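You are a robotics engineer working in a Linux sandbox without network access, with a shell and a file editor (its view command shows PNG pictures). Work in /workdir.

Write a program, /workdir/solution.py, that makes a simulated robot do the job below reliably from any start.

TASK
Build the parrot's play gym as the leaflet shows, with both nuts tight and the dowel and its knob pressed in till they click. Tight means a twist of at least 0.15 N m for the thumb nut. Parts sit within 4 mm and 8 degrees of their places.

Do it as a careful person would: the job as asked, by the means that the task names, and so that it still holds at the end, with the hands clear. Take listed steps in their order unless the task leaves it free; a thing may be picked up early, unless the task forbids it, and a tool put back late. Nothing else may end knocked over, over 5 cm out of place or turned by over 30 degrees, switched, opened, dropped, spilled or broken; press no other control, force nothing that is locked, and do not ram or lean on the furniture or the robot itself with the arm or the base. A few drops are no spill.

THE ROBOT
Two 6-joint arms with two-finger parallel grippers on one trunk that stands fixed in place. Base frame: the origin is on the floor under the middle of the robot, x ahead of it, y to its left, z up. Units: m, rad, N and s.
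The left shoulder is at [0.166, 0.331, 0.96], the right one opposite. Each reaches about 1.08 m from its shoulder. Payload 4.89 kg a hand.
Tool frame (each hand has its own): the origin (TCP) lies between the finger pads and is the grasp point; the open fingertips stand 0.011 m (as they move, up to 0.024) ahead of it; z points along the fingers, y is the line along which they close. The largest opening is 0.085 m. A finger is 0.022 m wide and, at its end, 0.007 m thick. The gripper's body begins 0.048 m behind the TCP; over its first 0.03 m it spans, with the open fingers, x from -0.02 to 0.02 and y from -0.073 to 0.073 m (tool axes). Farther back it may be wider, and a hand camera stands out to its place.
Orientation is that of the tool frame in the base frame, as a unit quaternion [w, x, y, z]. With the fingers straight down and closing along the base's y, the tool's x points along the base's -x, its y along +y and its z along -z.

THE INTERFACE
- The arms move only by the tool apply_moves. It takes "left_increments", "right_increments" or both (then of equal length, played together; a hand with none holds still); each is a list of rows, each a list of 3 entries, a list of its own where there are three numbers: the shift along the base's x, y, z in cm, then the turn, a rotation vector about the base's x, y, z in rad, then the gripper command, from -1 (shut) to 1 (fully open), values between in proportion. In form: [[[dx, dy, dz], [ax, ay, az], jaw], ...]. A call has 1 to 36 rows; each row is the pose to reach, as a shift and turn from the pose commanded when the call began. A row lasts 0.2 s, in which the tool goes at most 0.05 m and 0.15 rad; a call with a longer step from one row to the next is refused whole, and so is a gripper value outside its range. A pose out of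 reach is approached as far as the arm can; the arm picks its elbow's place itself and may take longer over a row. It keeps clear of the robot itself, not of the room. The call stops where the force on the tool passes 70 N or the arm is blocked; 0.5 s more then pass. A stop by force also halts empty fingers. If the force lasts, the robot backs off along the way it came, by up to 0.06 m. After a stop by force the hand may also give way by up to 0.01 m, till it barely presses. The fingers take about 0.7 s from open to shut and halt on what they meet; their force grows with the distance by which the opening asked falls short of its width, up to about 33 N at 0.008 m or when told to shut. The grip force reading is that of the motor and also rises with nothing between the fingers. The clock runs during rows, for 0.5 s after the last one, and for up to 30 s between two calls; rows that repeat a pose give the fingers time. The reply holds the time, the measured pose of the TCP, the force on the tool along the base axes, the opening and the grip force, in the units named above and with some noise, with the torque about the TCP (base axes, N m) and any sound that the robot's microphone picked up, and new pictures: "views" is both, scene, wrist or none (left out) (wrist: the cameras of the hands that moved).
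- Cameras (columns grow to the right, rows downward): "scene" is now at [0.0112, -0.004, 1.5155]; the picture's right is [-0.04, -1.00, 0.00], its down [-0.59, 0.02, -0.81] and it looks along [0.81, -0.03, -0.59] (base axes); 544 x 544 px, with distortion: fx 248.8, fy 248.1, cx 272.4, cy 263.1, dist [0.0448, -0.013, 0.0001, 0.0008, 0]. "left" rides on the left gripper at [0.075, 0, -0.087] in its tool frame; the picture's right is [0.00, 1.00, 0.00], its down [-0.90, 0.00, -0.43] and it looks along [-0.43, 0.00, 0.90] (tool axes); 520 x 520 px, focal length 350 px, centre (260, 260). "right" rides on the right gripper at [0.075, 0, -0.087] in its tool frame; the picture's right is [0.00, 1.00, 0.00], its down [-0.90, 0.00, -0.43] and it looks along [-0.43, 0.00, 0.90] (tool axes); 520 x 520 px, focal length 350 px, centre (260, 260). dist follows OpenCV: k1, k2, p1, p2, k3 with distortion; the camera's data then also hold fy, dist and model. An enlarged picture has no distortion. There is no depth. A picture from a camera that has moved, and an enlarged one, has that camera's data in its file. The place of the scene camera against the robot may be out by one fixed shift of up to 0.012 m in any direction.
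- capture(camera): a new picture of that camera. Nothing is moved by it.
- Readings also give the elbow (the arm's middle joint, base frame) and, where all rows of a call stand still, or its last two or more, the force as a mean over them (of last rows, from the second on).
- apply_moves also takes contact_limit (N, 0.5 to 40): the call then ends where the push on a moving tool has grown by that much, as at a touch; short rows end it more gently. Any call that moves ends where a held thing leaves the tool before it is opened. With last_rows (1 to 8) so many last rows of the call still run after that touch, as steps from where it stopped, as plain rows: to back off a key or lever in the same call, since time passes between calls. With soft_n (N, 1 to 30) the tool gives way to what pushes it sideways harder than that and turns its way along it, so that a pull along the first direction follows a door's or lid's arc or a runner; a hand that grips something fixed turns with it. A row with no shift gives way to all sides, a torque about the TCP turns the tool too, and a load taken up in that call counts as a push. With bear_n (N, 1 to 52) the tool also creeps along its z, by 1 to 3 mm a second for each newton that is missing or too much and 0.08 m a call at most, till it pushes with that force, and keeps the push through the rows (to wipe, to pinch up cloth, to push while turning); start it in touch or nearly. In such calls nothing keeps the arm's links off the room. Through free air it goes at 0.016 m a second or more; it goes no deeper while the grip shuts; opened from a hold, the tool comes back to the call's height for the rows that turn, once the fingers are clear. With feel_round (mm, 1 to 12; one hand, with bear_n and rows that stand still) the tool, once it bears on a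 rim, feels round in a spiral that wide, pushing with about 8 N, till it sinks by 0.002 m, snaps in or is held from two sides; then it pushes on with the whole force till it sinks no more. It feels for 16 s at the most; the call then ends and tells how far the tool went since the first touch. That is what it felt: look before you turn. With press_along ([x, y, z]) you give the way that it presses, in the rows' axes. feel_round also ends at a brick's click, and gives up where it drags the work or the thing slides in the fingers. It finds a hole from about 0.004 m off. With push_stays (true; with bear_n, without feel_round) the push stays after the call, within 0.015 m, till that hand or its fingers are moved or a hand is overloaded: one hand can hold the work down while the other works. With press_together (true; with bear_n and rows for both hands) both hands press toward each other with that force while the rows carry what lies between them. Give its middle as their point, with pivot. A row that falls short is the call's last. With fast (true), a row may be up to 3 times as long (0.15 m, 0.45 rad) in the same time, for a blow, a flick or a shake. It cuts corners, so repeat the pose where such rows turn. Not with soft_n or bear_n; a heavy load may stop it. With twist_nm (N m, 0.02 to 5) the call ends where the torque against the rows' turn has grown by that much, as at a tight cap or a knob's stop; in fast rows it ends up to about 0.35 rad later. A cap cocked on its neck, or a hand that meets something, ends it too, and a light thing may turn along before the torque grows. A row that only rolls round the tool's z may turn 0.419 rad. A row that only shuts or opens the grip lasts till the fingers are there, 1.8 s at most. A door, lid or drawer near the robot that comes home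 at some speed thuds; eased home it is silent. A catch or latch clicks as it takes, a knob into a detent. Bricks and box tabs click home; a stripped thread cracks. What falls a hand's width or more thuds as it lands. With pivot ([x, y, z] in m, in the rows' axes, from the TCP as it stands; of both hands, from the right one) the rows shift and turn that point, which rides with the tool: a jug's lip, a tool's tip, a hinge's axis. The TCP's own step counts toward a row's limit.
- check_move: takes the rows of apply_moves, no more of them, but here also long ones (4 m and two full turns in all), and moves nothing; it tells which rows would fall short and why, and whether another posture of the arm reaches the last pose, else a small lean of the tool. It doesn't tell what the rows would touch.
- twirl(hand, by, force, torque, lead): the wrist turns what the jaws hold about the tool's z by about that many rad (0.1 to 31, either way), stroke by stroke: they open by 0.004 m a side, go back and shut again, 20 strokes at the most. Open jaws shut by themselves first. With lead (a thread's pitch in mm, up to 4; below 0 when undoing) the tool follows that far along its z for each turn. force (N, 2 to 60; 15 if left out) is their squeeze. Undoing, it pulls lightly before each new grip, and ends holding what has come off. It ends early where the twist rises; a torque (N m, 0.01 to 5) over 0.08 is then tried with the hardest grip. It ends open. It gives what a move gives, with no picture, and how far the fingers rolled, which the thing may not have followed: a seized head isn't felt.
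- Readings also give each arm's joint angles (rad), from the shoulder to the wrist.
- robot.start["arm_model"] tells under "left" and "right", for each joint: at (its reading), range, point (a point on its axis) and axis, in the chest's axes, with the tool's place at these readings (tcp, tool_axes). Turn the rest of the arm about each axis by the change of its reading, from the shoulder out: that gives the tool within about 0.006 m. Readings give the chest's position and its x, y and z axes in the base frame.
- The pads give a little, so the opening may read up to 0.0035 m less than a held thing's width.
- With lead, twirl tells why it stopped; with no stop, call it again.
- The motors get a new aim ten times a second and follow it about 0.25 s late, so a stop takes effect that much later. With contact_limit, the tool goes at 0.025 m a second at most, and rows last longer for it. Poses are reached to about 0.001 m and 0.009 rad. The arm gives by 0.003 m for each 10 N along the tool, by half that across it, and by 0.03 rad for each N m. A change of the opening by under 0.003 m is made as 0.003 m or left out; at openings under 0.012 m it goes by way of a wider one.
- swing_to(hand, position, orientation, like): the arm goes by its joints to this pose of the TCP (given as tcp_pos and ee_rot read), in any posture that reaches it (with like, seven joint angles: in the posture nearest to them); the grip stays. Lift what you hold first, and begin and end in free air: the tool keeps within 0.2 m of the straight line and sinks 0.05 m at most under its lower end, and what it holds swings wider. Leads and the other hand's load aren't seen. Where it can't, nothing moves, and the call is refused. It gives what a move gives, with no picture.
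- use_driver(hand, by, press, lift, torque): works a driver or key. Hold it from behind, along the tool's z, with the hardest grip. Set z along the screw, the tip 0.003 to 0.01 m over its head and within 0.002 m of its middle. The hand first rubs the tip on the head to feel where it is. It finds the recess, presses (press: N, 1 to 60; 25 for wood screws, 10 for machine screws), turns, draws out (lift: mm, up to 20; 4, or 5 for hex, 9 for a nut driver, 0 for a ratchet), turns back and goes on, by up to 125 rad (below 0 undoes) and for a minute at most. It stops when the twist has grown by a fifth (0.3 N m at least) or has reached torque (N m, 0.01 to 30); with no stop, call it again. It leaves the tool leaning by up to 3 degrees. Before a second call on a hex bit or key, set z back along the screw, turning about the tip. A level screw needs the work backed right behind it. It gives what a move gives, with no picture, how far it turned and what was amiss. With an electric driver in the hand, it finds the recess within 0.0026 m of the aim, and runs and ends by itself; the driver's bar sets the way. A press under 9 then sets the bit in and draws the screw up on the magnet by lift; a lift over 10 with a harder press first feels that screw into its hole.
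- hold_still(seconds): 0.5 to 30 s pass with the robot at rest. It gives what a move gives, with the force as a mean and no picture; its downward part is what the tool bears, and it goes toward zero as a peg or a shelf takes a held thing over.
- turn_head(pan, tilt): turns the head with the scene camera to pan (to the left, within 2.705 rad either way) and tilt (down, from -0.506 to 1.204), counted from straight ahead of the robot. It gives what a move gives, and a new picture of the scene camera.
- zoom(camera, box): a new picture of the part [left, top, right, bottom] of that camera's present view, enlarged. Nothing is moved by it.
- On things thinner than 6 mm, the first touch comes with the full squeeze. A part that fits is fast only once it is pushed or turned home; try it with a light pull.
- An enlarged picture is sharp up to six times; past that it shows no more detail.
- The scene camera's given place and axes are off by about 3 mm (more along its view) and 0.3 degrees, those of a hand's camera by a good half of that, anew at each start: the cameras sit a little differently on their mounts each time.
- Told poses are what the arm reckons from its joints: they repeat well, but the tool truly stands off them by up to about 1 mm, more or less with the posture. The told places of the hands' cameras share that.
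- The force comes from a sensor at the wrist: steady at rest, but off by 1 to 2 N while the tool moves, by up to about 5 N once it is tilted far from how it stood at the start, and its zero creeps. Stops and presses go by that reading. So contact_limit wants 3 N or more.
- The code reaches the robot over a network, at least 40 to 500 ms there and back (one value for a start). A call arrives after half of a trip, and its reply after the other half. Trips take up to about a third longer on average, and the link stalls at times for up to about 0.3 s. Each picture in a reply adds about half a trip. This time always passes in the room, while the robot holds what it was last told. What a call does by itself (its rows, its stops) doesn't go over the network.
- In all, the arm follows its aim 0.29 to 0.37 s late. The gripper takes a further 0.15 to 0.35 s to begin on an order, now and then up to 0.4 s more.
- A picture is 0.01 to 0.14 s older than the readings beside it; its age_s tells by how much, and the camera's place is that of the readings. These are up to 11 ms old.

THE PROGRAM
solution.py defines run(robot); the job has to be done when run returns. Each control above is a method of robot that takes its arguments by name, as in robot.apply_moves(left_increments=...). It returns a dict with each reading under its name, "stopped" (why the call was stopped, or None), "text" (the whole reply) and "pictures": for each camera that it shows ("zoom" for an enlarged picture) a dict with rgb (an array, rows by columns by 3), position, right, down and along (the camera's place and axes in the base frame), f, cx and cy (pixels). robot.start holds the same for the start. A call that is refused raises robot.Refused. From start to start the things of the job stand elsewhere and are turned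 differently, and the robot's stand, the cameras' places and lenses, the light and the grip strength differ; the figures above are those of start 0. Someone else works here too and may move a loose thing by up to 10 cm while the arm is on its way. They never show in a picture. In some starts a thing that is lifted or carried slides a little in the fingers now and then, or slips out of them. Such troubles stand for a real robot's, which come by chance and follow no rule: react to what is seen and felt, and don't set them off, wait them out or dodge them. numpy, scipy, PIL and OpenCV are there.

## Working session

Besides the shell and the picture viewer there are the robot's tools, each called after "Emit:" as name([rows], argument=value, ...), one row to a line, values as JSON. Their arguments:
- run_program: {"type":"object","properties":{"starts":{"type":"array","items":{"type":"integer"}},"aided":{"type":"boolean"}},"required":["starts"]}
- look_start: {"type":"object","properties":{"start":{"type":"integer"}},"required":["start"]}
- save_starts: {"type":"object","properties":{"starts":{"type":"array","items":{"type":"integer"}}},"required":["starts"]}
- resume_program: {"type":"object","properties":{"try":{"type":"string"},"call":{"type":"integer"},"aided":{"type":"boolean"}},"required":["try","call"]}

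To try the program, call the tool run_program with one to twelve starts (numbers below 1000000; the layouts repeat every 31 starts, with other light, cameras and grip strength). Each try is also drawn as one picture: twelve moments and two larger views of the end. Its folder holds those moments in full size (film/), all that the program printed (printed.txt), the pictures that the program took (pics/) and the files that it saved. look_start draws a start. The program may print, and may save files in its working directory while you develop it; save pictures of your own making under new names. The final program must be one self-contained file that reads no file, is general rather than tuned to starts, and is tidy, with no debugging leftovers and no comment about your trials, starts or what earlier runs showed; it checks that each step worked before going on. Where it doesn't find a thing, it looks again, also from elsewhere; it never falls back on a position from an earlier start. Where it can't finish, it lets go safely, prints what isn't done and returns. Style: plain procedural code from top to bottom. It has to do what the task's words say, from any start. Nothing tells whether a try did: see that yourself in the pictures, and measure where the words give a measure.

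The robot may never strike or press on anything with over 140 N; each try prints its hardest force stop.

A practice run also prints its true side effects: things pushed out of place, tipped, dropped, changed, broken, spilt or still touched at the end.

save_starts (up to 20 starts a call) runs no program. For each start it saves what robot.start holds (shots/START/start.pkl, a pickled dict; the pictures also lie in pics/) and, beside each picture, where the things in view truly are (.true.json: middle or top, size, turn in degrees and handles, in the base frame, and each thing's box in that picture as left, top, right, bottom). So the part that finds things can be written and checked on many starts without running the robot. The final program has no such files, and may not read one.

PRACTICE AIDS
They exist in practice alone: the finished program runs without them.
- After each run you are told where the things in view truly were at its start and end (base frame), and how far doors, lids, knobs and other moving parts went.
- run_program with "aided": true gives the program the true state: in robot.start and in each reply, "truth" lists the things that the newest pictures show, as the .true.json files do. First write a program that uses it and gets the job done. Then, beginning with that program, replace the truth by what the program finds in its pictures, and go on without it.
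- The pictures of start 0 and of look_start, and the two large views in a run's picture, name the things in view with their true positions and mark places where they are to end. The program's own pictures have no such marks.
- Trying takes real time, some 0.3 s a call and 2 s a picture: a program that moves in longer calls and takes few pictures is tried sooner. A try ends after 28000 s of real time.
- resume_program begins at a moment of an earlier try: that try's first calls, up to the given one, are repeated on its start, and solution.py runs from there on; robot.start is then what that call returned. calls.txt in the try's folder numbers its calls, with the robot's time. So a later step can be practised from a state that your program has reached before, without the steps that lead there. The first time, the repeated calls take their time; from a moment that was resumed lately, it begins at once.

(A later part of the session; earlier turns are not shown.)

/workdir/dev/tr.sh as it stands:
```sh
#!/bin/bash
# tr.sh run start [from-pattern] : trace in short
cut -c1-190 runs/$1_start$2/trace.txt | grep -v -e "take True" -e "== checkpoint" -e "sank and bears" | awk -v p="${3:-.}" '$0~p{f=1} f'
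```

```bash
cd /workdir; cat src/80_handling.py src/85_fitting.py src/90_job.py
```

```text
# ---------------------------------------------------------------- taking and placing

def feel_along(hand, poses, limit):
    """Run through poses until the tool meets something; True if it did."""
    return play(hand, poses, contact_limit=limit) is not None


def take(name, plan):
    """Pick the part up; False if it lies otherwise than was planned for."""
    hand, thing, source = plan["hand"], THINGS[name], plan["source"]
    opening = plan["width"] + source["gap"]
    JOB["jaw"][hand] = min(opening, JOB["jaw"][hand])
    travel(hand, plan["hover"])
    if not sight(look(hand), name):
        thing["doubt"] = THINGS[thing["on"] or name]["doubt"] = True
        raise Mishap(f"the {name} is not where it was")
    change = thing["T"] @ inverse(source["T"])
    at, hover = change @ plan["take"], change @ plan["hover"]
    if gap_between(at, plan["take"]) > 0.04:
        source = dict(source, T=thing["T"], gripped=change @ source["gripped"], others=solids([name]))
        if not in_reach(hand, at) or access(hand, source, at, plan["width"])[0] is None:
            return False
    JOB["jaw"][hand] = opening
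    glide(hand, line(tool(hand), hover) + [hover] * 2)
    if not feel_along(hand, line(hover, at, 0.005) + [at], 7):
        set_jaw(hand, 0.0)
    width = float(reading(hand, "opening"))
    if JOB["jaw"][hand] == 0 and -0.004 < width - plan["width"] < 0.002:
        thing.update(hand=hand, width=width,
                     in_hand=inverse(tool(hand)) @ at @ inverse(plan["leave"]) @ plan["target"]["T"])
        if not feel_along(hand, line(at, shifted(at, Z * source["lift"]), 0.004), 18):
            thing["on"] = None
            return True
    thing.update(hand=None, doubt=True)
    set_jaw(hand, opening)
    go_straight(hand, hover)
    raise Mishap(f"the fingers did not get the {name} up")


def size_up(hand, name, built_in):
    """Measure the held part, and what it is to go onto, in one picture."""
    thing, view = THINGS[name], look(hand)
    fit_in_hand(view, name)
    held = [(thing["shape"], thing["T"], MM)]
    if built_in and not fit_base(view, held):
        raise Mishap("the base is not where it was")
    for mate in thing["mates"] if built_in else ():
        fit_mate(view, mate, held)


def line_up(hand, name, goal, height, built_in):
    """Carry the part to a height over its goal, with a look on the way in case it has slid down."""
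    thing = THINGS[name]
    travel(hand, drawn_in(hand, goal(height + SLIDE) @ inverse(thing["in_hand"])))
    size_up(hand, name, built_in)
    for _ in range(3):
        T = goal(height) @ inverse(thing["in_hand"])
        if not in_reach(hand, shifted(T, -0.003 * T[:3, 2])):
            raise Mishap(f"the {name} has shifted too far in the fingers")
        over = shifted(T, Z * max(0.0, tool(hand)[2, 3] - T[2, 3]) / 2)
        if feel_along(hand, line(tool(hand), over, 0.005) + line(over, T, 0.005) + [T], 6):
            go_straight(hand, shifted(tool(hand), Z * 0.015))
        size_up(hand, name, built_in)
        if farthest(thing["shape"], goal(height), thing["T"]) < 2 * MM:
            return
    raise Mishap(f"the {name} cannot be lined up")


def lower(hand, name, goal, top, entry, limit):
    """Lower the part towards its goal until it meets something; returns how far it stays short."""
    thing, heights, height = THINGS[name], [top, top], top
    while height > -4 * MM:
        height -= 1.3 * MM if height < 6 * MM or -5 * MM < height - entry < 3 * MM else 3.5 * MM
        heights.append(height)
    feel_along(hand, [goal(height) @ inverse(thing["in_hand"]) for height in heights], limit)
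    return thing["T"][2, 3] - goal(0.0)[2, 3]


def let_go(hand, name):
    """Open the fingers and draw the hand away from the part."""
    thing = THINGS[name]
    thing.update(hand=None, last=thing["T"])
    opening = thing["width"] + FINGER_GAP
    set_jaw(hand, opening)
    away = way_out(hand, tool(hand), opening, [(thing["shape"], thing["T"], 0.0)], solids([name]))[0]
    go_straight(hand, shifted(tool(hand), -0.05 * tool(hand)[:3, 2]) if away is None else away, 0.012)


def lay_down(name, T):
    """Put the held part down at a resting pose."""
    thing, hand = THINGS[name], THINGS[name]["hand"]

    def goal(height):
        return shifted(T, Z * height)

    line_up(hand, name, goal, HOVER, False)
    lower(hand, name, goal, HOVER, 0.0, 3.5)
    let_go(hand, name)
    thing["T"] = T


def regard_as(name, plan):
    """Of the held part's like turns, go by the one that the plan has chosen."""
    THINGS[name]["in_hand"] = inverse(plan["leave"]) @ plan["target"]["T"]
    check_hold(plan["hand"])


def put_aside(name):
    """Lay the held part down wherever its grip allows."""
    plan = plan_shift(name)
    if plan is None:
        raise Mishap(f"there is no place to lay the {name} down")
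    regard_as(name, plan)
    lay_down(name, plan["target"]["T"])


# ---------------------------------------------------------------- building in

def short_of_seat(name):
    return THINGS[name]["T"][2, 3] - seat_pose(name)[2, 3]


def bear_down(hand, force, **options):
    """Push straight down with this force."""
    play(hand, [JOB["aim"][hand]] * 7, bear_n=force, press_along=[0, 0, -1], **options)


def ease_off(hand):
    """Take the push off again: the arm's aim has crept on beyond the tool while it pushed."""
    for _ in range(5):
        push = reading(hand, "wrist_force")[2] - JOB["free force"][hand]
        if push > 14:
            bear_down(hand, 6)
        elif push > 2:
            play(hand, [shifted(JOB["aim"][hand], Z * push * 0.5 * MM)] * 2)
    JOB["aim"][hand] = tool(hand)


def press_home(hand, forces):
    """Push down ever harder until a click is heard."""
    for force in forces:
        if not JOB["clicked"]:
            bear_down(hand, force)
    ease_off(hand)


def press_top(name):
    """Press on the part's top with the shut fingertips, held as upright as the reach allows."""
    thing, others = THINGS[name], solids([name, *THINGS[name]["mates"]])
    top = apply(thing["T"], thing["shape"]["high"] * Z)
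    poses = [(hand, pointing(top, yaw, pitch) @ pose(-Z * reach_of_tips(0.0)))
             for hand in HANDS for yaw in range(-180, 180, 15) for pitch in range(0, 35, 4)]
    for hand, T in sorted(poses, key=lambda pair: pose_costs(*pair, LIFT_OFF) + 40 * pair[1][2, 2]):
        if pose_costs(hand, T, LIFT_OFF) < np.inf and hand_room(hand, shifted(T, -0.012 * Z), 0.0, others, 0.004) >= 0.004:
            set_jaw(hand, 0.0)
            travel(hand, shifted(T, Z * LIFT_OFF))
            feel_along(hand, line(tool(hand), shifted(T, -0.01 * Z), 0.002), 5)
            press_home(hand, (25, 40, 52))
            go_straight(hand, shifted(T, Z * LIFT_OFF))
            return


def swing_limits(hand, name, T, opening):
    """How far (rad) the tool can swing about the nut's axis from the pose T, clockwise and back."""
    others, axis, limits = solids([name]), seat_pose(name)[:3, 3], []
    for way in (-1, 1):
        angle = 0.0
        while angle < 2.0:
            U = turned(T, way * (angle + 0.06) * Z, axis)
            if posture(hand, U)["stretch"] > MAX_STRETCH - 0.008 or hand_room(hand, U, opening, others, 2 * MM) < LEAST_ROOM:
                break
            angle += 0.06
        limits.append(way * angle)
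    return limits


def arc(T, axis, start, end, step=0.12):
    return [turned(T, angle * Z, axis) for angle in np.linspace(start, end, int(abs(end - start) / step) + 2)[1:]]


def tighten(hand, name):
    """Run the held nut down its stud, stroke by stroke, until it bears a twist; False if it never does."""
    thing, opening = THINGS[name], THINGS[name]["width"] + FINGER_GAP
    axis, T = seat_pose(name)[:3, 3], tool(hand)
    grip = shifted(T, -Z * max(0.0, short_of_seat(name) - 2 * MM))
    end, start = swing_limits(hand, name, grip, opening)
    angle, turns = 0.0, 0.0
    for _ in range(int(10 * 2 * np.pi / (start - end)) if start - end > 0.3 else 0):
        stopped = play(hand, arc(T, axis, angle, end), twist_nm=NUT_TWIST)
        reached = turn_between(T, tool(hand))[2]
        if stopped:
            reached -= 0.1
            play(hand, arc(T, axis, reached + 0.1, reached, 0.03) + [turned(T, reached * Z, axis)] * 2)
        twist = reading(hand, "wrist_torque")[2]
        turns += (angle - reached) / (2 * np.pi)
        thing.update(hand=None, on="base", T=seat_pose(name, max(0.0, thing["stop"] - turns * MM)))
        set_jaw(hand, opening)
        if stopped and twist - reading(hand, "wrist_torque")[2] > NUT_TWIST - 0.03:
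            return True
        T, angle = grip, start
        glide(hand, arc(T, axis, reached, start))
        set_jaw(hand, 0.0)
        thing.update(hand=hand, in_hand=inverse(tool(hand)) @ thing["T"])
        check_hold(hand)
    return False


def thread_on(hand, name):
    """Find the dowel's tip with the held part's bore, trying round about if need be; False if it isn't found."""
    thing = THINGS[name]
    heights = thing["entry"] - np.arange(-3 * MM, min(12 * MM, thing["entry"] - thing["stop"]), 1.3 * MM)
    for offset in [0 * X, *lathe([(3 * MM, 0)], 6), *lathe([(6 * MM, 0)], 12)]:
        poses = [shifted(seat_pose(name, height), offset) @ inverse(thing["in_hand"]) for height in heights]
        if feel_along(hand, line(tool(hand), poses[0], 0.003) + poses, 5):
            bear_down(hand, 8)
            ease_off(hand)
        if short_of_seat(name) < thing["entry"] - 4 * MM:
            return True
        go_straight(hand, shifted(tool(hand), Z * 0.005))
    return False


def work_in(hand, name):
    """Lower the lined-up part to its seat, feeling for the way in if it is held up; False if it stays out."""
    thing = THINGS[name]
    enough, top, threaded = thing["stop"] + 1.5 * MM, thing["entry"] + HOVER, "dowel" in thing["mates"]
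    if threaded:
        if not thread_on(hand, name):
            return False
        top = short_of_seat(name)
    lower(hand, name, functools.partial(seat_pose, name), top, thing["entry"], 5)
    if short_of_seat(name) > enough:
        bear_down(hand, 10)
    if short_of_seat(name) > enough and not threaded:
        bear_down(hand, 12, feel_round=4)
    ease_off(hand)
    return short_of_seat(name) < max(enough, thing["entry"] - 5 * MM)


def press_dowel(hand):
    """Press the held dowel home; hard only if the fingers have room to slide down to its collar."""
    thing, T = THINGS["dowel"], tool(hand)
    fingertips = apply(T, hand_shapes(in_mm(thing["width"]))[0]["cloud"])[:, 2].min()
    low = shifted(T, Z * (seat_pose("dowel")[2, 3] + 0.004 - fingertips))
    backed = in_reach(hand, low) and hand_room(hand, low, thing["width"], solids(), LEAST_ROOM) >= LEAST_ROOM
    press_home(hand, (18, 30, 42, 52) if backed else (16,))


def insert(name):
    """Bring the held part to its seat."""
    thing, hand = THINGS[name], THINGS[name]["hand"]
    JOB["clicked"] = False
    line_up(hand, name, functools.partial(seat_pose, name), thing["entry"] + HOVER, True)
    if not work_in(hand, name):
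        out = shifted(tool(hand), Z * max(0.0, thing["entry"] + HOVER - short_of_seat(name)))
        if not feel_along(hand, line(tool(hand), out, 0.004), 18):
            raise Mishap(f"the {name} does not go in")


def make_fast(name):
    """Tighten or press home the part that is at its seat, if it is of that kind, and let go of it."""
    thing, hand = THINGS[name], THINGS[name]["hand"]
    if thing["kind"] == "nut":
        if hand is None:
            thing["T"], seat = seat_pose(name, max(0.0, short_of_seat(name))), dict(seat_site(name), lift=0.0)
            plan = choose_grip(seat, seat)
            if not (plan and take(name, plan)):
                raise Mishap(f"there is no grip for turning the {name}")
            hand = plan["hand"]
        thing["fast"] = tighten(hand, name)
    if hand:
        if thing["kind"] == "dowel":
            press_dowel(hand)
        thing.update(T=seat_pose(name, max(0.0, short_of_seat(name))), on="base")
        let_go(hand, name)
    if thing["kind"] in ("dowel", "knob"):
        if not JOB["clicked"]:
            press_top(name)
        thing["fast"] = JOB["clicked"]


def true_up(name):
    """Take the dowel by its top or by its knob and set it upright, for it can lean in its hole."""
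    thing = THINGS[name]
    for _ in range(3):
        off = see_top(name)
        if np.linalg.norm(off) < 0.002:
            return
        place = site(name, thing["T"], 0.0, solids([name, "dowel"]))
        for costs in place["costs"].values():
            costs[place["at"][..., 2, 3] < THINGS["base"]["T"][2, 3] + 0.135] = np.inf
        plan = choose_grip(place, place)
        if plan is None:
            raise Mishap(f"there is no grip for setting the {name} upright")
        hand, at, opening = plan["hand"], plan["take"], plan["width"] + FINGER_GAP
        travel(hand, plan["hover"])
        set_jaw(hand, opening)
        if not feel_along(hand, line(tool(hand), at, 0.005) + [at], 7):
            set_jaw(hand, 0.0)
            play(hand, line(at, shifted(at, -off), MM) + [shifted(at, -off)] * 2)
            set_jaw(hand, opening)
            thing["T"] = THINGS["base"]["T"] @ thing["seat"]
        go_straight(hand, shifted(plan["hover"], -off), 0.012)


# ---------------------------------------------------------------- the job

def fetch(name):
    """Pick the part up with a grip that takes it to its seat, or else bring it nearer to that; True if it is held."""
    if THINGS[name]["T"] is None:
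        THINGS[name]["sought"] = False
        raise Mishap(f"the {name} is nowhere to be seen")
    plan = plan_move(name, solids([name])) or plan_shift(name, source_site(name, solids([name]))) or plan_askew(name)
    if plan is None:
        for thing in THINGS.values():
            if thing["T"] is not None and not thing["on"] and thing["kind"] in KINDS:
                thing["doubt"] = np.linalg.norm((thing["T"] - THINGS[name]["T"])[:3, 3]) < 0.08
        raise Mishap(f"there is no grip for the {name}")
    if take(name, plan) and not plan["final"]:
        lay_down(name, plan["target"]["T"])
    return THINGS[name]["hand"] is not None


def seated(name):
    """Whether the part is in its seat, and wants no more than to be made fast."""
    thing = THINGS[name]
    return (thing["on"] == "base" and short_of_seat(name) < thing["stop"] + 0.0028
            and (thing["stop"] > 0 or np.linalg.norm(turn_between(thing["T"], seat_pose(name))) < np.radians(6)))


def check_seat(name):
    """Make sure that the part is at home: by its click if it has one, else by looking."""
    thing = THINGS[name]
    if thing["kind"] in ("dowel", "knob") and thing["fast"]:
        thing["T"] = seat_pose(name)
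        return
    at_hand = [hand for hand in HANDS if gap_between(tool(hand), PARKED[hand]) > 0.5]
    if not (at_hand and inspect(look(at_hand[0]), name)):
        view = look_at(apply(seat_pose(name), thing["shape"]["skin"]))
        if not (view and inspect(view, name)):
            thing["fast"] = False
            raise Mishap(f"the {name} is not at home in its seat")
    if thing["stop"] > 0 and not thing["fast"]:
        raise Mishap(f"the {name} is not fast")


def advance(name, mishaps):
    """Bring the part one stage nearer to being built in; True once it is seen to be."""
    thing = THINGS[name]
    if thing["hand"]:
        seat = seat_site(name)
        plan = mishaps % 2 and choose_grip(seat, seat)
        if not plan:
            put_aside(name)
            return False
        regard_as(name, plan)
    elif not seated(name) and not fetch(name):
        return False
    if thing["hand"]:
        insert(name)
    if thing["hand"] or not thing["fast"]:
        make_fast(name)
    check_seat(name)
    if thing["kind"] in ("dowel", "knob"):
        attempt(true_up, name)
    return True


def fetch_early(name):
    """Bring a loose part nearer now if the parts that go in before it would bar the way to it."""
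    thing = THINGS[name]
    for _ in range(6):
        try:
            if thing["hand"]:
                put_aside(name)
            if thing["on"] or thing["T"] is None:
                return
            later = plan_move(name, foreseen(name, meanwhile=False))
            if later and later["cost"] < AWKWARD:
                return
            plan = plan_move(name, solids([name]), straight=False)
            if not later:
                plan = plan or plan_askew(name)
            if not plan or later and plan["cost"] + 2 > later["cost"]:
                return
            if take(name, plan):
                lay_down(name, plan["target"]["T"])
                return
        except Mishap as mishap:
            print(mishap)
            take_stock()


def build_in(name):
    """Keep at a part until it is built in; False if mishaps keep that from it."""
    mishaps = 0
    for _ in range(16):
        try:
            if advance(name, mishaps):
                THINGS[name]["done"] = True
                return True
        except Mishap as mishap:
            print(mishap)
            mishaps += 1
            if mishaps > 7:
                break
            take_stock()
    return False


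def build():
    survey()
    for name in ORDER:
        fetch_early(name)
    for _ in range(len(ORDER) + 8):
        JOB["tiles"] = take_stock()
        undone = [name for name in ORDER if not THINGS[name]["done"]]
        if not undone or not build_in(undone[0]):
            return


def set_down_here(name):
    """Lower the held part onto whatever is under it, and let go."""
    hand = THINGS[name]["hand"]
    drop = apply(THINGS[name]["T"], THINGS[name]["shape"]["cloud"])[:, 2].min() - JOB["table"]
    feel_along(hand, line(tool(hand), shifted(tool(hand), -Z * drop), 0.004), 4)
    let_go(hand, name)


def clear_away():
    """Lay down what is still held and take the hands out of the way."""
    for hand in HANDS:
        for lay in (put_aside, set_down_here):
            if held_by(hand):
                attempt(lay, held_by(hand))
        attempt(park, hand)


def attempt(step, *arguments):
    try:
        step(*arguments)
    except (Mishap, JOB["robot"].Refused) as trouble:
        print(trouble)


def run(robot):
    set_up(robot)
    attempt(build)
    clear_away()
    undone = [name for name in ORDER if not THINGS[name]["done"]]
    print("Not built in: " + ", ".join(undone) if undone else "The play gym is built.")
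```

```bash
cd /workdir; dev/tr.sh 022 9 | head -40; echo ......; dev/tr.sh 022 9 "plan blue rung" | head -50; cat runs/022_start9/printed.txt | head -30
```

```text
[25 67s] cameras False ERR(-39.3 20.9 0.5 t0)
[47 123s] cameras True ERR(-0.3 0.3 0.2 t0)
[54 144s]  confirm scene ['(1078 -173 758 y-4 l0)'] -> (1074 -172 758 y-4 l0) 0.91 flat ['0.91']
[54 144s]  locate front cup True (1074 -172 758 y-4 l0) None ERR(-0.0 0.6 -0.3 t0)
[54 144s] plan SHIFT blue rung left c1.0 t0 a0 undr s0.559 -> t0 a0 undr s0.696 STAGE(675.0 -100.0 749.2 y60.0 l0.0) grip [ 0.  0. 17.] (0s)
[54 144s] plan ASKEW blue rung 0.018
[54 144s] plan EARLY blue rung left c1.0 t0 a0 undr s0.559 -> t0 a0 undr s0.696 STAGE(675.0 -100.0 749.2 y60.0 l0.0) grip [ 0.  0. 17.] (0s)
[57 160s]  sight blue rung True d(3.2 1.1 0.0 | 0.0 0.0 -0.3) ERR(0.7 0.0 0.2 t0)
[63 174s]  in hand 0.86 0.72 d(0.9 0.5 -0.0 | -0.0 -0.0 0.1) ERR(0.0 0.8 -0.9 t1)
[65 176s]  in hand 0.88 0.82 d(0.0 -0.0 0.0 | -0.0 -0.0 0.0) ERR(-0.2 0.7 -0.1 t1)
[66 179s]  lower short -0.2 dF [0.5 0.3 1.3] stopped
[72 195s]  stock
[72 195s] plan right post left c6.9 t40 a-92 over s0.755 -> t50 a-60 undr s0.669 STAGE(865.0 -119.3 750.7 y120.0 l90.0) grip [-16.   0.  69.] (1s)
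[74 203s]  sight right post True d(1.7 0.6 0.0 | 0.0 0.0 0.7) ERR(-0.3 1.5 -0.3 t0)
[80 220s]  in hand 0.68 0.79 d(0.2 0.2 -0.8 | -0.0 -0.0 -0.0) ERR(0.1 0.7 -0.6 t90)
[82 222s]  in hand 0.88 0.83 d(-0.3 0.5 0.0 | -0.0 -0.0 0.0) ERR(-0.3 1.1 -0.3 t90)
[83 225s]  lower short 0.7 dF [-0.8  1.1  1.3] stopped
[85 229s] plan right post right c3.5 t40 a-60 over s0.741 -> t50 a7 undr s0.774  grip [-18.   0.  66.] (0s)
[88 240s]  sight right post True d(-1.3 0.1 0.0 | 0.0 0.0 0.0) ERR(-0.3 0.1 -0.3 t90)
[94 254s]  in hand 0.87 0.77 d(-0.0 0.8 0.0 | 0.0 -0.0 -0.0) ERR(-0.0 1.4 1.0 t0)
[96 256s]  in hand 0.89 0.78 d(0.2 0.1 0.0 | 0.0 -0.0 -0.0) ERR(0.2 1.2 0.6 t0)
[97 261s]  lower short 0.0 dF [0.2 0.2 0.3] stopped
[100 265s]  inspect right post True 0.95 (rival 0.89) d(0.9 0.5 0.6 | 0.2 -0.4 -0.1) ERR(-0.2 0.3 0.7 t0)
[104 270s]  stock
[104 270s] plan left post left c1.8 t30 a-2 undr s0.673 -> t30 a7 undr s0.773  grip [ -4.   0. 144.] (0s)
[106 275s]  sight left post True d(0.6 -1.0 0.0 | 0.0 0.0 -0.9) ERR(0.2 0.5 -0.3 t0)
[112 289s]  in hand 0.87 0.77 d(0.6 1.1 -0.0 | -0.1 0.0 0.0) ERR(0.5 0.4 -1.3 t0)
[114 292s]  in hand 0.90 0.85 d(0.0 -0.1 -0.0 | -0.1 0.0 -0.0) ERR(0.6 0.3 -0.7 t0)
[115 296s]  lower short 13.3 dF [0.  0.3 0.8] stopped
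[116 298s]  bear 10 {} d(0.3 0.5 -14.5 | 0.0 0.0 0.0) F[0.7 0.6 9.3] T[-0.01  0.03  0.  ] o22.1 short -1.2
[122 305s]  inspect left post True 0.95 (rival 0.86) d(0.3 0.0 -0.1 | 0.1 -0.0 0.1) ERR(-1.0 1.2 0.7 t0)
[126 310s]  stock
[126 310s] plan perch left c5.3 t0 a0 undr s0.593 -> t0 a0 undr s0.749 STAGE(890.4 56.0 764.7 y96.7 l0.0) grip [-0. 60. 28.] (0s)
[128 316s]  sight perch True d(1.4 0.5 0.0 | 0.0 0.0 -0.1) ERR(-0.6 0.8 -0.3 t0)
[134 328s]  in hand 0.89 0.69 d(0.8 1.3 -0.0 | -0.0 -0.0 -0.1) ERR(0.1 0.9 -0.3 t0)
[136 331s]  in hand 0.93 0.90 d(0.0 -0.1 0.0 | 0.0 -0.0 -0.0) ERR(-0.5 0.8 0.1 t0)
[137 334s]  lower short 0.2 dF [0.1 0.2 1.8] stopped
[139 337s] plan perch left c3.4 t37 a62 undr s0.753 -> t37 a-28 undr s0.771  grip [-7. 65. 20.] (0s)
[141 340s]  sight perch True d(-0.0 -0.5 0.0 | 0.0 0.0 -0.1) ERR(0.4 0.5 -0.3 t0)
[147 353s]  in hand 0.89 0.82 d(1.2 0.1 0.7 | 0.0 -0.0 -0.1) ERR(-0.6 0.1 0.1 t1)
......
[692 1490s] plan blue rung None
[692 1490s] plan SHIFT blue rung left c0.8 t0 a0 undr s0.696 -> t0 a0 undr s0.696 STAGE(675.0 -100.0 749.2 y60.0 l0.0) grip [ 0.  0. 17.] (0s)
[694 1497s]  sight blue rung True d(-0.2 0.6 0.0 | 0.0 0.0 -0.1) ERR(-0.2 0.6 0.2 t0)
[700 1507s]  in hand 0.89 0.81 d(1.2 1.0 -0.0 | -0.0 0.0 0.0) ERR(0.8 0.3 -0.2 t0)
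[702 1510s]  in hand 0.90 0.84 d(-0.0 -0.0 -0.0 | -0.0 -0.0 0.0) ERR(0.5 0.2 -0.5 t0)
[703 1512s]  lower short -0.1 dF [-0.8  0.7  1.3] stopped
[705 1516s] plan blue rung None
[705 1516s] plan SHIFT blue rung left c0.8 t0 a0 undr s0.696 -> t0 a0 undr s0.696 STAGE(675.0 -100.0 749.2 y60.0 l0.0) grip [ 0.  0. 17.] (0s)
[707 1518s]  sight blue rung True d(0.1 -0.3 0.0 | 0.0 0.0 -0.0) ERR(0.1 0.7 0.2 t0)
[713 1527s]  in hand 0.88 0.80 d(0.6 0.3 0.0 | -0.0 -0.0 0.0) ERR(0.0 0.2 0.2 t0)
[715 1530s]  in hand 0.89 0.83 d(0.2 -0.1 -0.0 | 0.0 0.0 0.0) ERR(0.4 0.3 -0.4 t0)
[716 1533s]  lower short -0.1 dF [0.7 0.  0.6] stopped
[718 1536s] plan blue rung None
[718 1536s] plan SHIFT blue rung left c0.8 t0 a0 undr s0.696 -> t0 a0 undr s0.696 STAGE(675.0 -100.0 749.2 y60.0 l0.0) grip [ 0.  0. 17.] (0s)
[720 1539s]  sight blue rung True d(-0.9 0.4 0.0 | 0.0 0.0 0.0) ERR(0.1 0.4 0.2 t0)
[726 1548s]  in hand 0.86 0.82 d(0.4 0.5 -0.0 | 0.0 0.0 0.0) ERR(0.3 0.4 0.3 t0)
[728 1551s]  in hand 0.87 0.81 d(0.0 -0.0 -0.0 | 0.0 0.0 0.0) ERR(0.3 0.4 0.0 t0)
[729 1554s]  lower short 0.2 dF [-0.5  0.6 -0.1] stopped
[731 1558s] plan blue rung None
[731 1558s] plan SHIFT blue rung left c0.8 t0 a0 undr s0.696 -> t0 a0 undr s0.696 STAGE(675.0 -100.0 749.2 y60.0 l0.0) grip [ 0.  0. 17.] (0s)
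[733 1560s]  sight blue rung True d(0.1 0.5 0.0 | 0.0 0.0 0.1) ERR(0.1 0.5 0.2 t0)
[739 1569s]  in hand 0.86 0.64 d(1.3 1.1 0.0 | -0.0 -0.0 0.1) ERR(0.4 0.5 -0.6 t0)
[741 1572s]  in hand 0.88 0.81 d(0.2 -0.1 -0.0 | 0.0 0.0 0.1) ERR(-0.0 0.1 -0.8 t0)
[742 1575s]  lower short 0.2 dF [-1.5 -0.2  1.9] stopped
[744 1578s] plan blue rung None
[744 1578s] plan SHIFT blue rung left c0.8 t0 a0 undr s0.696 -> t0 a0 undr s0.696 STAGE(675.0 -100.0 749.2 y60.0 l0.0) grip [ 0.  0. 17.] (0s)
[746 1580s]  sight blue rung True d(0.0 0.1 0.0 | 0.0 0.0 -0.1) ERR(0.0 1.1 0.2 t0)
[752 1590s]  in hand 0.84 0.70 d(0.6 -0.2 0.0 | -0.0 -0.0 0.1) ERR(0.2 1.1 -0.3 t0)
[754 1592s]  in hand 0.86 0.79 d(0.3 -0.1 -0.0 | -0.0 0.0 0.1) ERR(0.3 1.1 -0.5 t0)
[755 1595s]  lower short -0.2 dF [-0.2  1.4  1. ] stopped
[757 1598s] plan blue rung None
[757 1598s] plan SHIFT blue rung left c0.8 t0 a0 undr s0.696 -> t0 a0 undr s0.696 STAGE(675.0 -100.0 749.2 y60.0 l0.0) grip [ 0.  0. 17.] (0s)
[759 1601s]  sight blue rung True d(-1.0 0.6 0.0 | 0.0 0.0 0.0) ERR(-0.0 0.6 0.2 t0)
[765 1610s]  in hand 0.86 0.80 d(0.9 0.9 0.0 | -0.0 -0.0 0.0) ERR(0.2 0.5 0.1 t0)
[767 1613s]  in hand 0.86 0.80 d(0.0 0.0 0.0 | -0.0 -0.0 0.0) ERR(-0.1 1.1 -0.1 t0)
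[768 1616s]  lower short 0.0 dF [-0.1 -0.7  0.9] stopped
[770 1619s] plan blue rung None
[770 1619s] plan SHIFT blue rung left c0.8 t0 a0 undr s0.696 -> t0 a0 undr s0.696 STAGE(675.0 -100.0 749.2 y60.0 l0.0) grip [ 0.  0. 17.] (0s)
[772 1622s]  sight blue rung True d(-0.3 -0.0 0.0 | 0.0 0.0 0.0) ERR(-0.3 1.0 0.2 t0)
[778 1631s]  in hand 0.89 0.66 d(1.0 0.8 -0.0 | -0.0 -0.0 0.0) ERR(-0.1 0.8 0.4 t0)
[780 1634s]  in hand 0.85 0.76 d(0.1 -0.0 -0.0 | 0.0 0.0 0.0) ERR(-0.1 0.4 0.3 t0)
[781 1637s]  lower short 0.2 dF [ 0.1  0.5 -0.1] stopped
[783 1640s] plan blue rung None
[783 1640s] plan SHIFT blue rung left c0.8 t0 a0 undr s0.696 -> t0 a0 undr s0.696 STAGE(675.0 -100.0 749.2 y60.0 l0.0) grip [ 0.  0. 17.] (0s)
[785 1642s]  sight blue rung True d(-0.3 0.3 0.0 | 0.0 0.0 0.1) ERR(-0.3 0.3 0.2 t0)
[791 1652s]  in hand 0.86 0.69 d(1.2 0.1 -0.0 | 0.0 0.0 0.0) ERR(0.5 0.6 -0.3 t0)
[793 1655s]  in hand 0.90 0.84 d(0.0 0.0 0.0 | -0.0 -0.0 0.0) ERR(0.4 0.7 -0.5 t0)
[794 1658s]  lower short 0.0 dF [-1.  -0.3 -0.5] stopped
[796 1661s] plan blue rung None
[796 1661s] plan SHIFT blue rung left c0.8 t0 a0 undr s0.696 -> t0 a0 undr s0.696 STAGE(675.0 -100.0 749.2 y60.0 l0.0) grip [ 0.  0. 17.] (0s)
the perch cannot be lined up
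the perch cannot be lined up
the right nut does not go in
gave up blue rung
Not built in: blue rung, dowel, blue block, orange wheel, purple hexagon, yellow wheel, red block, green knob, back cup, front cup
```

```bash
cd /workdir; cat dev/dry.py; cat src/20_parts.py; cat dev/trace.py
```

```text
"""Kinematic dry run of the planner on true layouts."""
import sys,time,pickle; sys.path.insert(0,'dev')
from replay import *
from truth import truth
g=source('dev/rec.py'); globals().update(g); _p=g['_p']
NM={'play gym base':'base','long perch':'perch','blue chew block':'blue block','red chew block':'red block','purple chew block':'purple hexagon','orange chew wheel':'orange wheel','yellow chew wheel':'yellow wheel'}
def put_tool(hand,T):
    q=Rotation.from_matrix(T[:3,:3]).as_quat()
    JOB['reading'][hand+'_tcp_pos']=T[:3,3]; JOB['reading'][hand+'_ee_rot']=q[[3,0,1,2]]
def layout(s):
    class R: start=pickle.load(open(f'shots/{s%31}/start.pkl','rb'))
    set_up(R)
    for h in HANDS: put_tool(h,PARKED[h])
    tr=truth(s); cups=['back cup','front cup']; nuts=['left nut','right nut']
    for t in tr:
        n=NM.get(t['name'],t['name'])
        if n=='feed cup': n=cups.pop(0) if cups else None
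        if n and 'nut' in n: n=nuts.pop(0) if nuts else None
        if n in THINGS and n!='dowel':
            sh=THINGS[n]['shape']; THINGS[n]['T']=pose([*t['centre'][:2],0.74-sh['low'][2]])@spin(Z,t['yaw']+90)
    posts=sorted([t for t in tr if t['name']=='perch post'],key=lambda t:t['centre'][0])
    yaw=np.degrees(np.arctan2(*(np.array(posts[1]['centre'])-posts[0]['centre'])[1::-1]))
    R_=pose([*posts[0]['centre'][:2],0.74])@spin(Z,yaw)@pose([0.035,-0.068,0])
    THINGS['rack'].update(T=R_,shape=shapes()['rack'])
    for n,p in RACK_PLACES.items(): THINGS[n].update(T=R_@pose(np.array([*p,RACK_TOP])*MM),on='rack')
    JOB['table outline']=np.array([(0.575,-0.62),(1.33,-0.62),(1.33,0.64),(0.575,0.64)],np.float32); JOB['right end']=-0.77
    b=THINGS['base']['T']
    add_thing('leaflet','leaflet','white',make_shape([slab([(-6,0),(-6,8),(150,275),(260,275),(260,0)],(-218,218),[0,2,1])],spacing=50,mesh=15))
    THINGS['leaflet']['T'],JOB['table outline']=pickle.load(open('dev/leaf.pkl','rb'))[s]; JOB['right end']=JOB['table outline'][:,1].min()-0.15
    rng=np.random.default_rng(s)
    for n,t in THINGS.items():
        while t['T'] is None:
            T=pose([rng.uniform(0.66,1.05),rng.uniform(-0.45,-0.1),0.74-t['shape']['low'][2]])
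            if room(t['shape'],T,solids(),0.016)>=0.016 and level_under(T[:3,3])<0.741: t['T']=T
    a,b=THINGS['left nut'],THINGS['right nut']
    if a['T'][1,3]<b['T'][1,3]: a['T'],b['T']=b['T'],a['T']
def desc(hand,T):
    f=T[:3,2]; return "t%.0f a%.0f %s s%.3f"%(np.degrees(np.arccos(min(1,-f[2]))),np.degrees(np.arctan2(f[1],f[0])),'over' if T[2,0]>0.05 else 'undr',posture(hand,T)['stretch'])
if __name__=='__main__':
  def _ld(name,T): out.append('EARLY %s %s'%(name,_p(T))); THINGS[name]['T']=T
  g.update(take=lambda *a:True,lay_down=_ld)
  verbose='-v' in sys.argv
  for s in [int(a) for a in sys.argv[1:] if a!='-v']:
    layout(s); out=[]; t00=time.time()
    for name in ORDER:
        if not THINGS[name]['on']:
            fetch_early(name)
    out.append('%.0fs'%(time.time()-t00))
    for name,*_ in leaflet_steps():
        th=THINGS[name]
        for k in range(3):
            t0=time.time()
            p=plan_move(name,solids([name])) or plan_shift(name, source_site(name, solids([name]))) or plan_askew(name)
            if p is None: out.append('FAIL '+name); break
            p['T']=p['target']['T']
            if verbose: print(f"{name:18s} {p['hand']:5s} cost {p['cost']:.1f} {desc(p['hand'],p['take'])} -> {desc(p['hand'],p['leave'])} {'' if p['final'] else 'STAGE '+_p(p['T'])} grip {(inverse(p['T'])@p['leave'])[:3,3]*1000//1} {time.time()-t0:.1f}s")
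            if not p['final']: out.append('stage %s %.1f'%(name,p['cost']))
            elif p['cost']>6.5: out.append('%s %.1f'%(name,p['cost']))
            th.update(T=p['T'],on=None)
            if p['final']: break
        th.update(T=seat_pose(name),on='base',done=True)
    print(s,_p(THINGS['base']['T']),'%.0fs'%(time.time()-t00),out,flush=True)
# ---------------------------------------------------------------- the kit and the hand (mm)
# A part's frame has z up as it is built in, x towards the back of the gym and y to its left.

POST_HOLES = [(68, 135), (68, -135)]
LADDER_SLOTS = [(-27, 108), (-27, 42)]
DOWEL_HOLE = (-40, -38)
CUP_HOLES = [(6, -118), (-62, -118)]
BASE_TOP = 25
NOTCHES = [(-48 + 32 * k, 27 + 26 * k) for k in range(4)]
RACK_PLACES = {"right post": (-35, 68), "left post": (40, 68), "left ladder side": (0, 12),
               "right ladder side": (0, -42), "dowel": (0, -84)}
RACK_TOP = 21


def base_shape():
    arc = np.radians(np.arange(0, 91, 15))
    rim = [(sx * (84 + 16 * np.cos(a)), sy * (144 + 16 * np.sin(a))) for sx in (1, -1) for sy in (1, -1) for a in arc]
    holes = ([oblong(x, y, 8.15, 8.15) for x, y in POST_HOLES] + [oblong(x, y, 40.25, 6.25) for x, y in LADDER_SLOTS]
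             + [circle(*DOWEL_HOLE, 5.15)] + [circle(x, y, 22.5, 48) for x, y in CUP_HOLES])
    return make_shape([slab(rim, (0, BASE_TOP), [0, 1, 2])],
                      [row for hole in holes for row in mouth(hole, BASE_TOP, 1.4)], mesh=8)


def side_shape():
    pieces = [box((-40, 40), (-6, 6), (-12, 0))]
    for x, z in NOTCHES:
        pieces.append(box((x - 16, x + 16), (-6, 6), (0, z)))
        for s in (1, -1):
            tooth = [(x + s * a, z + b) for a, b in ((16, 0), (7.4, 0), (7.4, 11), (9.4, 13), (16, 13))]
            pieces.append(slab(tooth, (-6, 6), [0, 2, 1]))
    return make_shape(pieces)


def bored(piece, height):
    ring = circle(0, 0, 5.5)
    return make_shape([piece], mouth(ring, height, 1.3) + mouth(ring, 0, 1.3, -1), spacing=2)


@functools.lru_cache(maxsize=None)
def shapes():
    ends = (1, -1)
    bolt_holes = [row for s in ends for z, up in ((18, 1), (0, -1))
                  for row in mouth(circle(0, 135 * s, 3.8, 16), z, 0.05, up)]
    return {
        "base": base_shape(),
        "rack": make_shape([box((-75, 75), (-100, 100), (0, RACK_TOP))], mesh=8),
        "post": make_shape([rounded((-11, 11), (-11, 11), (0, 150), 1.8), box((-8, 8), (-8, 8), (-16, 0)),
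                            lathe([(2.9, 150), (2.9, 175), (1.9, 176)], 16)]),
        "perch": make_shape([rod_y(9, (-118, 118)) + [0, 0, 9]]
                            + [box((-12, 12), (118 * s, 152 * s), (0, 18)) for s in ends], bolt_holes),
        "nut": make_shape([lathe([(8, 0), (8, 5)]), lathe([(14, 5), (14, 16.2), (13.2, 17)])],
                          mouth(circle(0, 0, 3.3, 16), 17, 1.3) + mouth(circle(0, 0, 3.3, 16), 0, 1.3, -1)),
        "side": side_shape(),
        "rung": make_shape([rod_y(7, (-40.5, 40.5))]
                           + [rounded((-9.5, 9.5), sorted((40.5 * s, 56.5 * s)), (-9.5, 9.5), 3) for s in ends],
                           spacing=1.7),
        "dowel": make_shape([lathe([(11, 1), (11, 6.5)]), lathe([(5, 6.5), (5, 117), (3, 119)], 24),
                             lathe([(3.5, -15), (5, -13.5), (5, 1)], 24)],
                            mouth(circle(0, 0, 3)[::-1], 119, 0) + mouth(circle(0, 0, 5)[::-1], 117, 0)),
        "block": bored(box((-15.9, 15.9), (-15.9, 15.9), (0, 18)), 18),
        "hexagon": bored(lathe([(19.8, 0), (19.8, 18)], 6)[:, [1, 0, 2]], 18),
        "wheel": bored(lathe([(18.2, 0), (19, 0.8), (19, 15.2), (18.2, 16)], 48), 16),
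        "knob": make_shape([lathe([(12, 0), (12, 18), (9, 24), (4, 26)])], mouth(circle(0, 0, 5), 0, 1.3, -1), 2),
        "cup": make_shape([lathe([(21.4, 0), (21.9, 0.5), (21.9, 12)], 48), lathe([(21.9, 12), (25, 36)], 48)]),
    }


def reach_of_tips(opening):
    """How far (m) the fingertips stand ahead of the TCP at this opening."""
    return np.sqrt(0.0575 ** 2 - (0.037 - (FULL_OPENING - opening) / 2) ** 2) - 0.033


@functools.lru_cache(maxsize=None)
def hand_shapes(opening_mm, with_camera=True):
    """The two pads, and the rest of the hand with its camera, in the tool frame."""
    y, z = opening_mm / 2, reach_of_tips(opening_mm * MM) / MM
    pads, body = [], []
    for s in (1, -1):
        pads.append(box((-11, 11), (s * y, s * (y + 7)), (z - 37.5, z)))
        body.append(box((-9, 9), (s * (y + 7), s * (y + 13.5)), (z - 40, z - 6)))
        elbow = (60 + 0.17 * opening_mm, -66 - 0.22 * opening_mm)
        lower = slab([(y + 1, z - 38), (y + 14, z - 38), (y + 30, z - 42), (y + 34, z - 50)], (-14, 14), [2, 0, 1])
        upper = slab([(min(y + 1, 7), -78), (y + 1, z - 50), (36, -92), elbow, (elbow[0] - 8, elbow[1] - 8),
                      (y + 34, z - 50)], (-19.5, 19.5), [2, 0, 1])
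        body.append(np.vstack([lower, upper]) * [1, s, 1])
    camera = apply(spin([0, 1, 0], -25.5), box((-14, 14), (-16, 16), (-12, 12))) + [80, 0, -98]
    body += [slab([(-20, -47), (20, -47), (-41, -82), (41, -82), (-37, -101), (37, -101)], (-13, 13), [2, 0, 1]),
             lathe([(38, -100), (38, -150)], 12), box((-55, -30), (-20, 20), (-118, -83)), camera,
             slab([(36, -114), (36, -126), (72, -111), (68, -100)], (-7, 7), [0, 2, 1])]
    return make_shape(pads, spacing=50, mesh=5), make_shape(body if with_camera else body[:-2], spacing=50, mesh=10)


import json as _js
_CFG = _js.load(open("/workdir/dev/cfg.json")) if "_CFG" not in globals() else _CFG
_LOG = None
def _say(*a):
    global _LOG
    line = "[%d %.0fs] " % (JOB["robot"].n + JOB.get("n0", 0), JOB["reading"]["time_s"]) + " ".join(str(x) for x in a)
    if type(JOB["robot"]._r).__name__ == "Replay":
        print(line); return
    if _LOG is None: _LOG = open("trace.txt", "w")
    _LOG.write(line + "\n"); _LOG.flush()
def _d(A, B):
    """B against A: shift mm, turn deg"""
    return "d(%.1f %.1f %.1f | %.1f %.1f %.1f)" % (*((B[:3, 3] - A[:3, 3]) * 1000), *np.degrees(turn_between(A, B)))
def _desc(hand, T):
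    f = T[:3, 2]
    return "t%.0f a%.0f %s s%.3f" % (np.degrees(np.arccos(min(1, -f[2]))), np.degrees(np.arctan2(f[1], f[0])), 'over' if T[2, 0] > 0.05 else 'undr', posture(hand, T)['stretch'])
def _wrap(name, after, before=None):
    if name not in globals(): return
    f = globals()[name]
    def g(*a, **k):
        s = before(*a, **k) if before else None
        try:
            r = f(*a, **k)
        except Mishap as e:
            if not getattr(e, "told", False):
                e.told = True; _say("MISHAP in", name, e)
            raise
        if after: after(r, s, *a, **k)
        return r
    globals()[name] = g
def _save(tag):
    if type(JOB["robot"]._r).__name__ == "Replay": return
    _os.makedirs("ck", exist_ok=True)
    _pk.dump((THINGS, {k: v for k, v in JOB.items() if k not in ("robot", "reading")}, JOB["robot"].n), open("ck/%d.pkl" % (JOB["robot"].n + JOB.get("n0", 0)), "wb"))
    _say("== checkpoint", tag)
def _plan(p, s, name, *a, **k):
    _say("plan", name, None if p is None else "%s c%.1f %s -> %s %s grip %s (%.0fs)" % (p["hand"], p["cost"], _desc(p["hand"], p["take"]), _desc(p["hand"], p["leave"]), "" if p["final"] else "STAGE" + _p(p["target"]["T"]), ((inverse(p["target"]["T"]) @ p["leave"])[:3, 3] * 1000).round(), _tm.process_time() - s))
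_wrap("plan_move", lambda p, s, *a, **k: JOB.get("quiet") or _plan(p, s, *a, **k), lambda *a, **k: _tm.process_time())
_wrap("fetch_early", lambda p, s, name: JOB.pop("quiet"), lambda name: JOB.update(quiet=True))
_wrap("take", None, lambda name, plan: JOB.get("quiet") and _plan(plan, _tm.process_time(), "EARLY " + name))
_wrap("plan_askew", lambda p, s, name: _say("plan ASKEW", name, p and p["source"]["gap"]))
_wrap("see_top", lambda r, s, name: _say(" top off", name, (1000 * r).round(1)))
_wrap("has_moved", lambda r, s, name, tiles: r and _say(" has moved", name, _true(name)))
_wrap("thread_on", lambda r, s, hand, name: _say(" threaded", r, "calls", JOB["robot"].n - s, _force(hand), "short %.1f of %.1f" % (1000 * short_of_seat(name), 1000 * THINGS[name]["entry"])), lambda *a: JOB["robot"].n)
_wrap("sight", lambda r, s, view, name: _say(" sight", name, r, _d(s, THINGS[name]["T"]), _true(name)), lambda view, name: THINGS[name]["T"])
_NM = {'base': 'play gym base', 'post': 'perch post', 'perch': 'long perch', 'side': 'ladder side', 'cup': 'feed cup', 'nut': 'thumb nut'}
def _true(name):
    """believed less true (aided tries)"""
    t = THINGS[name]
    if not JOB.get("truth") or t["T"] is None: return ""
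    c = [u for u in JOB["truth"] if u["name"] == _NM.get(t["kind"]) or (t["kind"] not in _NM and (t["colour"] in u["name"] or t["kind"] in ("dowel", "knob")) and (t["kind"] in u["name"] or t["kind"] == "hexagon"))]
    if not c: return "true?"
    m = apply(t["T"], t["shape"]["middle"])
    u = min(c, key=lambda u: np.linalg.norm(m - u["centre"]))
    return "ERR(%.1f %.1f %.1f t%s)" % (*((m - u["centre"]) * 1000), u["tilt"])
_LAST = {}
_wrap("likeliest", lambda r, s, fits: _LAST.update(fits=fits))
_wrap("likeness", lambda r, s, name, *a, **k: _LAST.setdefault("like", []).append((name, *r)))
_wrap("fit_in_hand", lambda r, s, view, name: _say(" in hand", " ".join("%.2f" % f[1] for f in _LAST["fits"]), _d(s, THINGS[name]["T"]), _true(name)), lambda view, name: view["tool"] @ THINGS[name]["in_hand"])
_wrap("fit_base", lambda r, s, *a: (not r or gap_between(s, THINGS["base"]["T"]) > 0.02) and _say(" base", r, _d(s, THINGS["base"]["T"]), _true("base")), lambda *a: THINGS["base"]["T"])
_wrap("fit_mate", lambda r, s, view, name, *a, **k: (gap_between(s, THINGS[name]["T"]) > 0.07 or name == 'dowel' and s is not THINGS[name]['T']) and _say(" mate", name, _d(s, THINGS[name]["T"]), "lean %.2f" % lean(THINGS[name]["T"])), lambda view, name, *a, **k: THINGS[name]["T"])
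def _force(hand): return "F%s T%s o%.1f" % (reading(hand, "wrist_force").round(1), reading(hand, "wrist_torque").round(2), reading(hand, "opening") * 1000)
_wrap("lower", lambda r, s, hand, name, *a: _say(" lower short %.1f" % (r * 1000), "dF", (reading(hand, "wrist_force") - s).round(1), "stopped" if JOB["reading"]["stopped"] else "-"), lambda hand, *a: reading(hand, "wrist_force"))
_wrap("take", lambda r, s, name, plan: _say(" take", r, _force(plan["hand"])))
def _insp(r, s, view, name):
    fits = [f[1:] for f in _LAST["like"]]
    T, sc = max(fits, key=lambda f: f[1] + 0.05 * (f is fits[0]))
    _say(" inspect", name, r, "%.2f (rival %.2f)" % (sc, max([0] + [f[1] for f in fits if abs(f[0][2, 3] - T[2, 3]) > 0.002])), _d(seat_pose(name), T), _true(name))
_wrap("inspect", _insp, lambda *a: _LAST.update(like=[]))
def _m(name, T): return "None" if T is None else "(%.0f %.0f %.0f y%.0f l%.0f)" % (*(apply(T, THINGS[name]["shape"]["middle"]) * 1000), heading(T), lean(T))
_wrap("confirm", lambda r, s, name, guesses, first: _say(" confirm", first["camera"], [_m(name, T) for T in guesses], "->", _m(name, r[0]), "%.2f" % r[1], "flat", ["%.2f" % f[1] for f in _LAST["fits"][:len(guesses)]]))
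_wrap("take_stock", lambda r, s: _say(" stock"), lambda: _LAST.update(like=[]))
_wrap("plan_shift", lambda p, s, name, *a: _plan(p, s, "SHIFT " + name), lambda *a: _tm.process_time())
_wrap("learn_cameras", lambda r, s, *a: _say("cameras", r, _true("base")))
_wrap("bear_down", lambda r, s, hand, force, *a, **k: _say(" bear", force, k, _d(s, tool(hand)), _force(hand), "short %.1f" % (1000 * short_of_seat(held_by(hand))) if held_by(hand) else ""), lambda hand, *a, **k: tool(hand))
_wrap("tighten", lambda r, s, hand, name: _say(" tight", r, "after %d calls" % (JOB["robot"].n - s), _force(hand), "short %.1f" % (1000 * short_of_seat(name))), lambda *a: JOB["robot"].n)
_wrap("locate", lambda r, s, name, *a: _say(" locate", name, r, _m(name, THINGS[name]["T"]), THINGS[name]["on"], _true(name)))
_wrap("locate_board", lambda r, s, name: _say(" locate board", name, _p(THINGS[name]["T"]), _true(name)))
_wrap("build_in", None, lambda name: _save(name))
_wrap("take_stock", None, lambda: any(t["T"] is None or t["doubt"] for t in THINGS.values()) and _save("stock"))
for _n in ("advance", "travel", "glide", "play", "insert", "lay_down", "line_up", "make_fast", "fetch", "put_aside"): _wrap(_n, None)
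_call0 = call
def call(action, **k):
    r = _call0(action, **k)
    if r.get("truth"): JOB["truth"] = r["truth"]["things"] if isinstance(r["truth"], dict) else r["truth"]
    extra = [l for l in r.get("text", "").split("\n") if not l.startswith(("left_", "right_", "time_s", "chest", "head pan", "taken", "left joints", "right joints", "truth")) and "as much as was asked" not in l and l != r.get("stopped")]
    if extra and action not in ("capture", "zoom", "turn_head"): _say("  text:", " / ".join(extra)[:300])
    if r.get("stopped") and "asked" not in r["stopped"]: _say("  STOP", r["stopped"])
    return r
def _begin(robot):
    """Set up, from a checkpoint if the config names one; True if resumed."""
    robot = _Rec(robot)
    if not _CFG.get("load"):
        _set_up0(robot); return False
    things, job, n = _pk.load(open(_CFG["load"], "rb"))
    THINGS.clear(); THINGS.update(things); JOB.clear(); JOB.update(job)
    for t in THINGS.values():
        if t["kind"] in shapes(): t["shape"] = shapes()[t["kind"]]
    JOB.setdefault("clicked", False); JOB.setdefault("free force", {})
    for name, kind_name, colour, seat, mates, entry in leaflet_steps():
        THINGS[name].update(seat=pose((seat + BASE_TOP * Z) * MM), mates=mates, entry=entry * MM, stop=STOPS.get(kind_name, 0) * MM)
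    JOB.update(robot=robot, n0=n + job.get("n0", 0), reading=robot.start)
    if "left_tcp_pos" not in robot.start: call("hold_still", seconds=0.5)
    return True
_set_up0 = set_up

def _sj(r, s, hand, opening):
    if s is not None: _say("  twist drop %.2f" % (s - reading(hand, "wrist_torque")[2]))
_wrap("set_jaw", _sj, lambda hand, opening: reading(hand, "wrist_torque")[2] if JOB.pop("twisted", None) and opening > 0 else None)
_play0 = play
def play(hand, poses, **k):
    r = _play0(hand, poses, **k)
    if r and "twist_nm" in k: JOB["twisted"] = True
    return r

# ---- faults on purpose, to practise the recovery
_travel0 = travel
def travel(hand, goal):
    name = held_by(hand)
    if name is None or not _CFG.get("drop") or goal is PARKED[hand] or THINGS[name].get("dropped"): return _travel0(hand, goal)
    rng = JOB.setdefault("rng", np.random.default_rng([_CFG.get("seed", 0), int(abs(JOB["robot"].start["left_tcp_pos"][0]) * 1e4)]))
    THINGS[name]["dropped"] = True
    if rng.random() > _CFG["drop"].get(THINGS[name]["kind"], _CFG["drop"].get("*", 0)): return _travel0(hand, goal)
    park(other(hand))
    poses = route(hand, goal)
    if poses is None: return _travel0(hand, goal)
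    k = int(rng.integers(0, max(1, min(len(poses), 33) - 2)))
    aim = tool(hand); wide = float(np.clip(2 * (THINGS[name]["width"] + 0.012) / FULL_OPENING - 1, -1, 1))
    part = (poses + poses[-1:] * 4)[:k + 4]
    rows = [[(100 * (T[:3, 3] - aim[:3, 3])).tolist(), turn_between(aim, T).tolist(), -1.0 if i < k else wide] for i, T in enumerate(part)]
    call("apply_moves", **{hand + "_increments": rows[:36]})
    JOB["aim"][hand] = tool(hand)
    _say("DROP", name, "row %d of %d" % (k, len(poses)), _m(name, tool(hand) @ THINGS[name]["in_hand"]))
    set_jaw(hand, 0.0)
    return _travel0(hand, goal)
```

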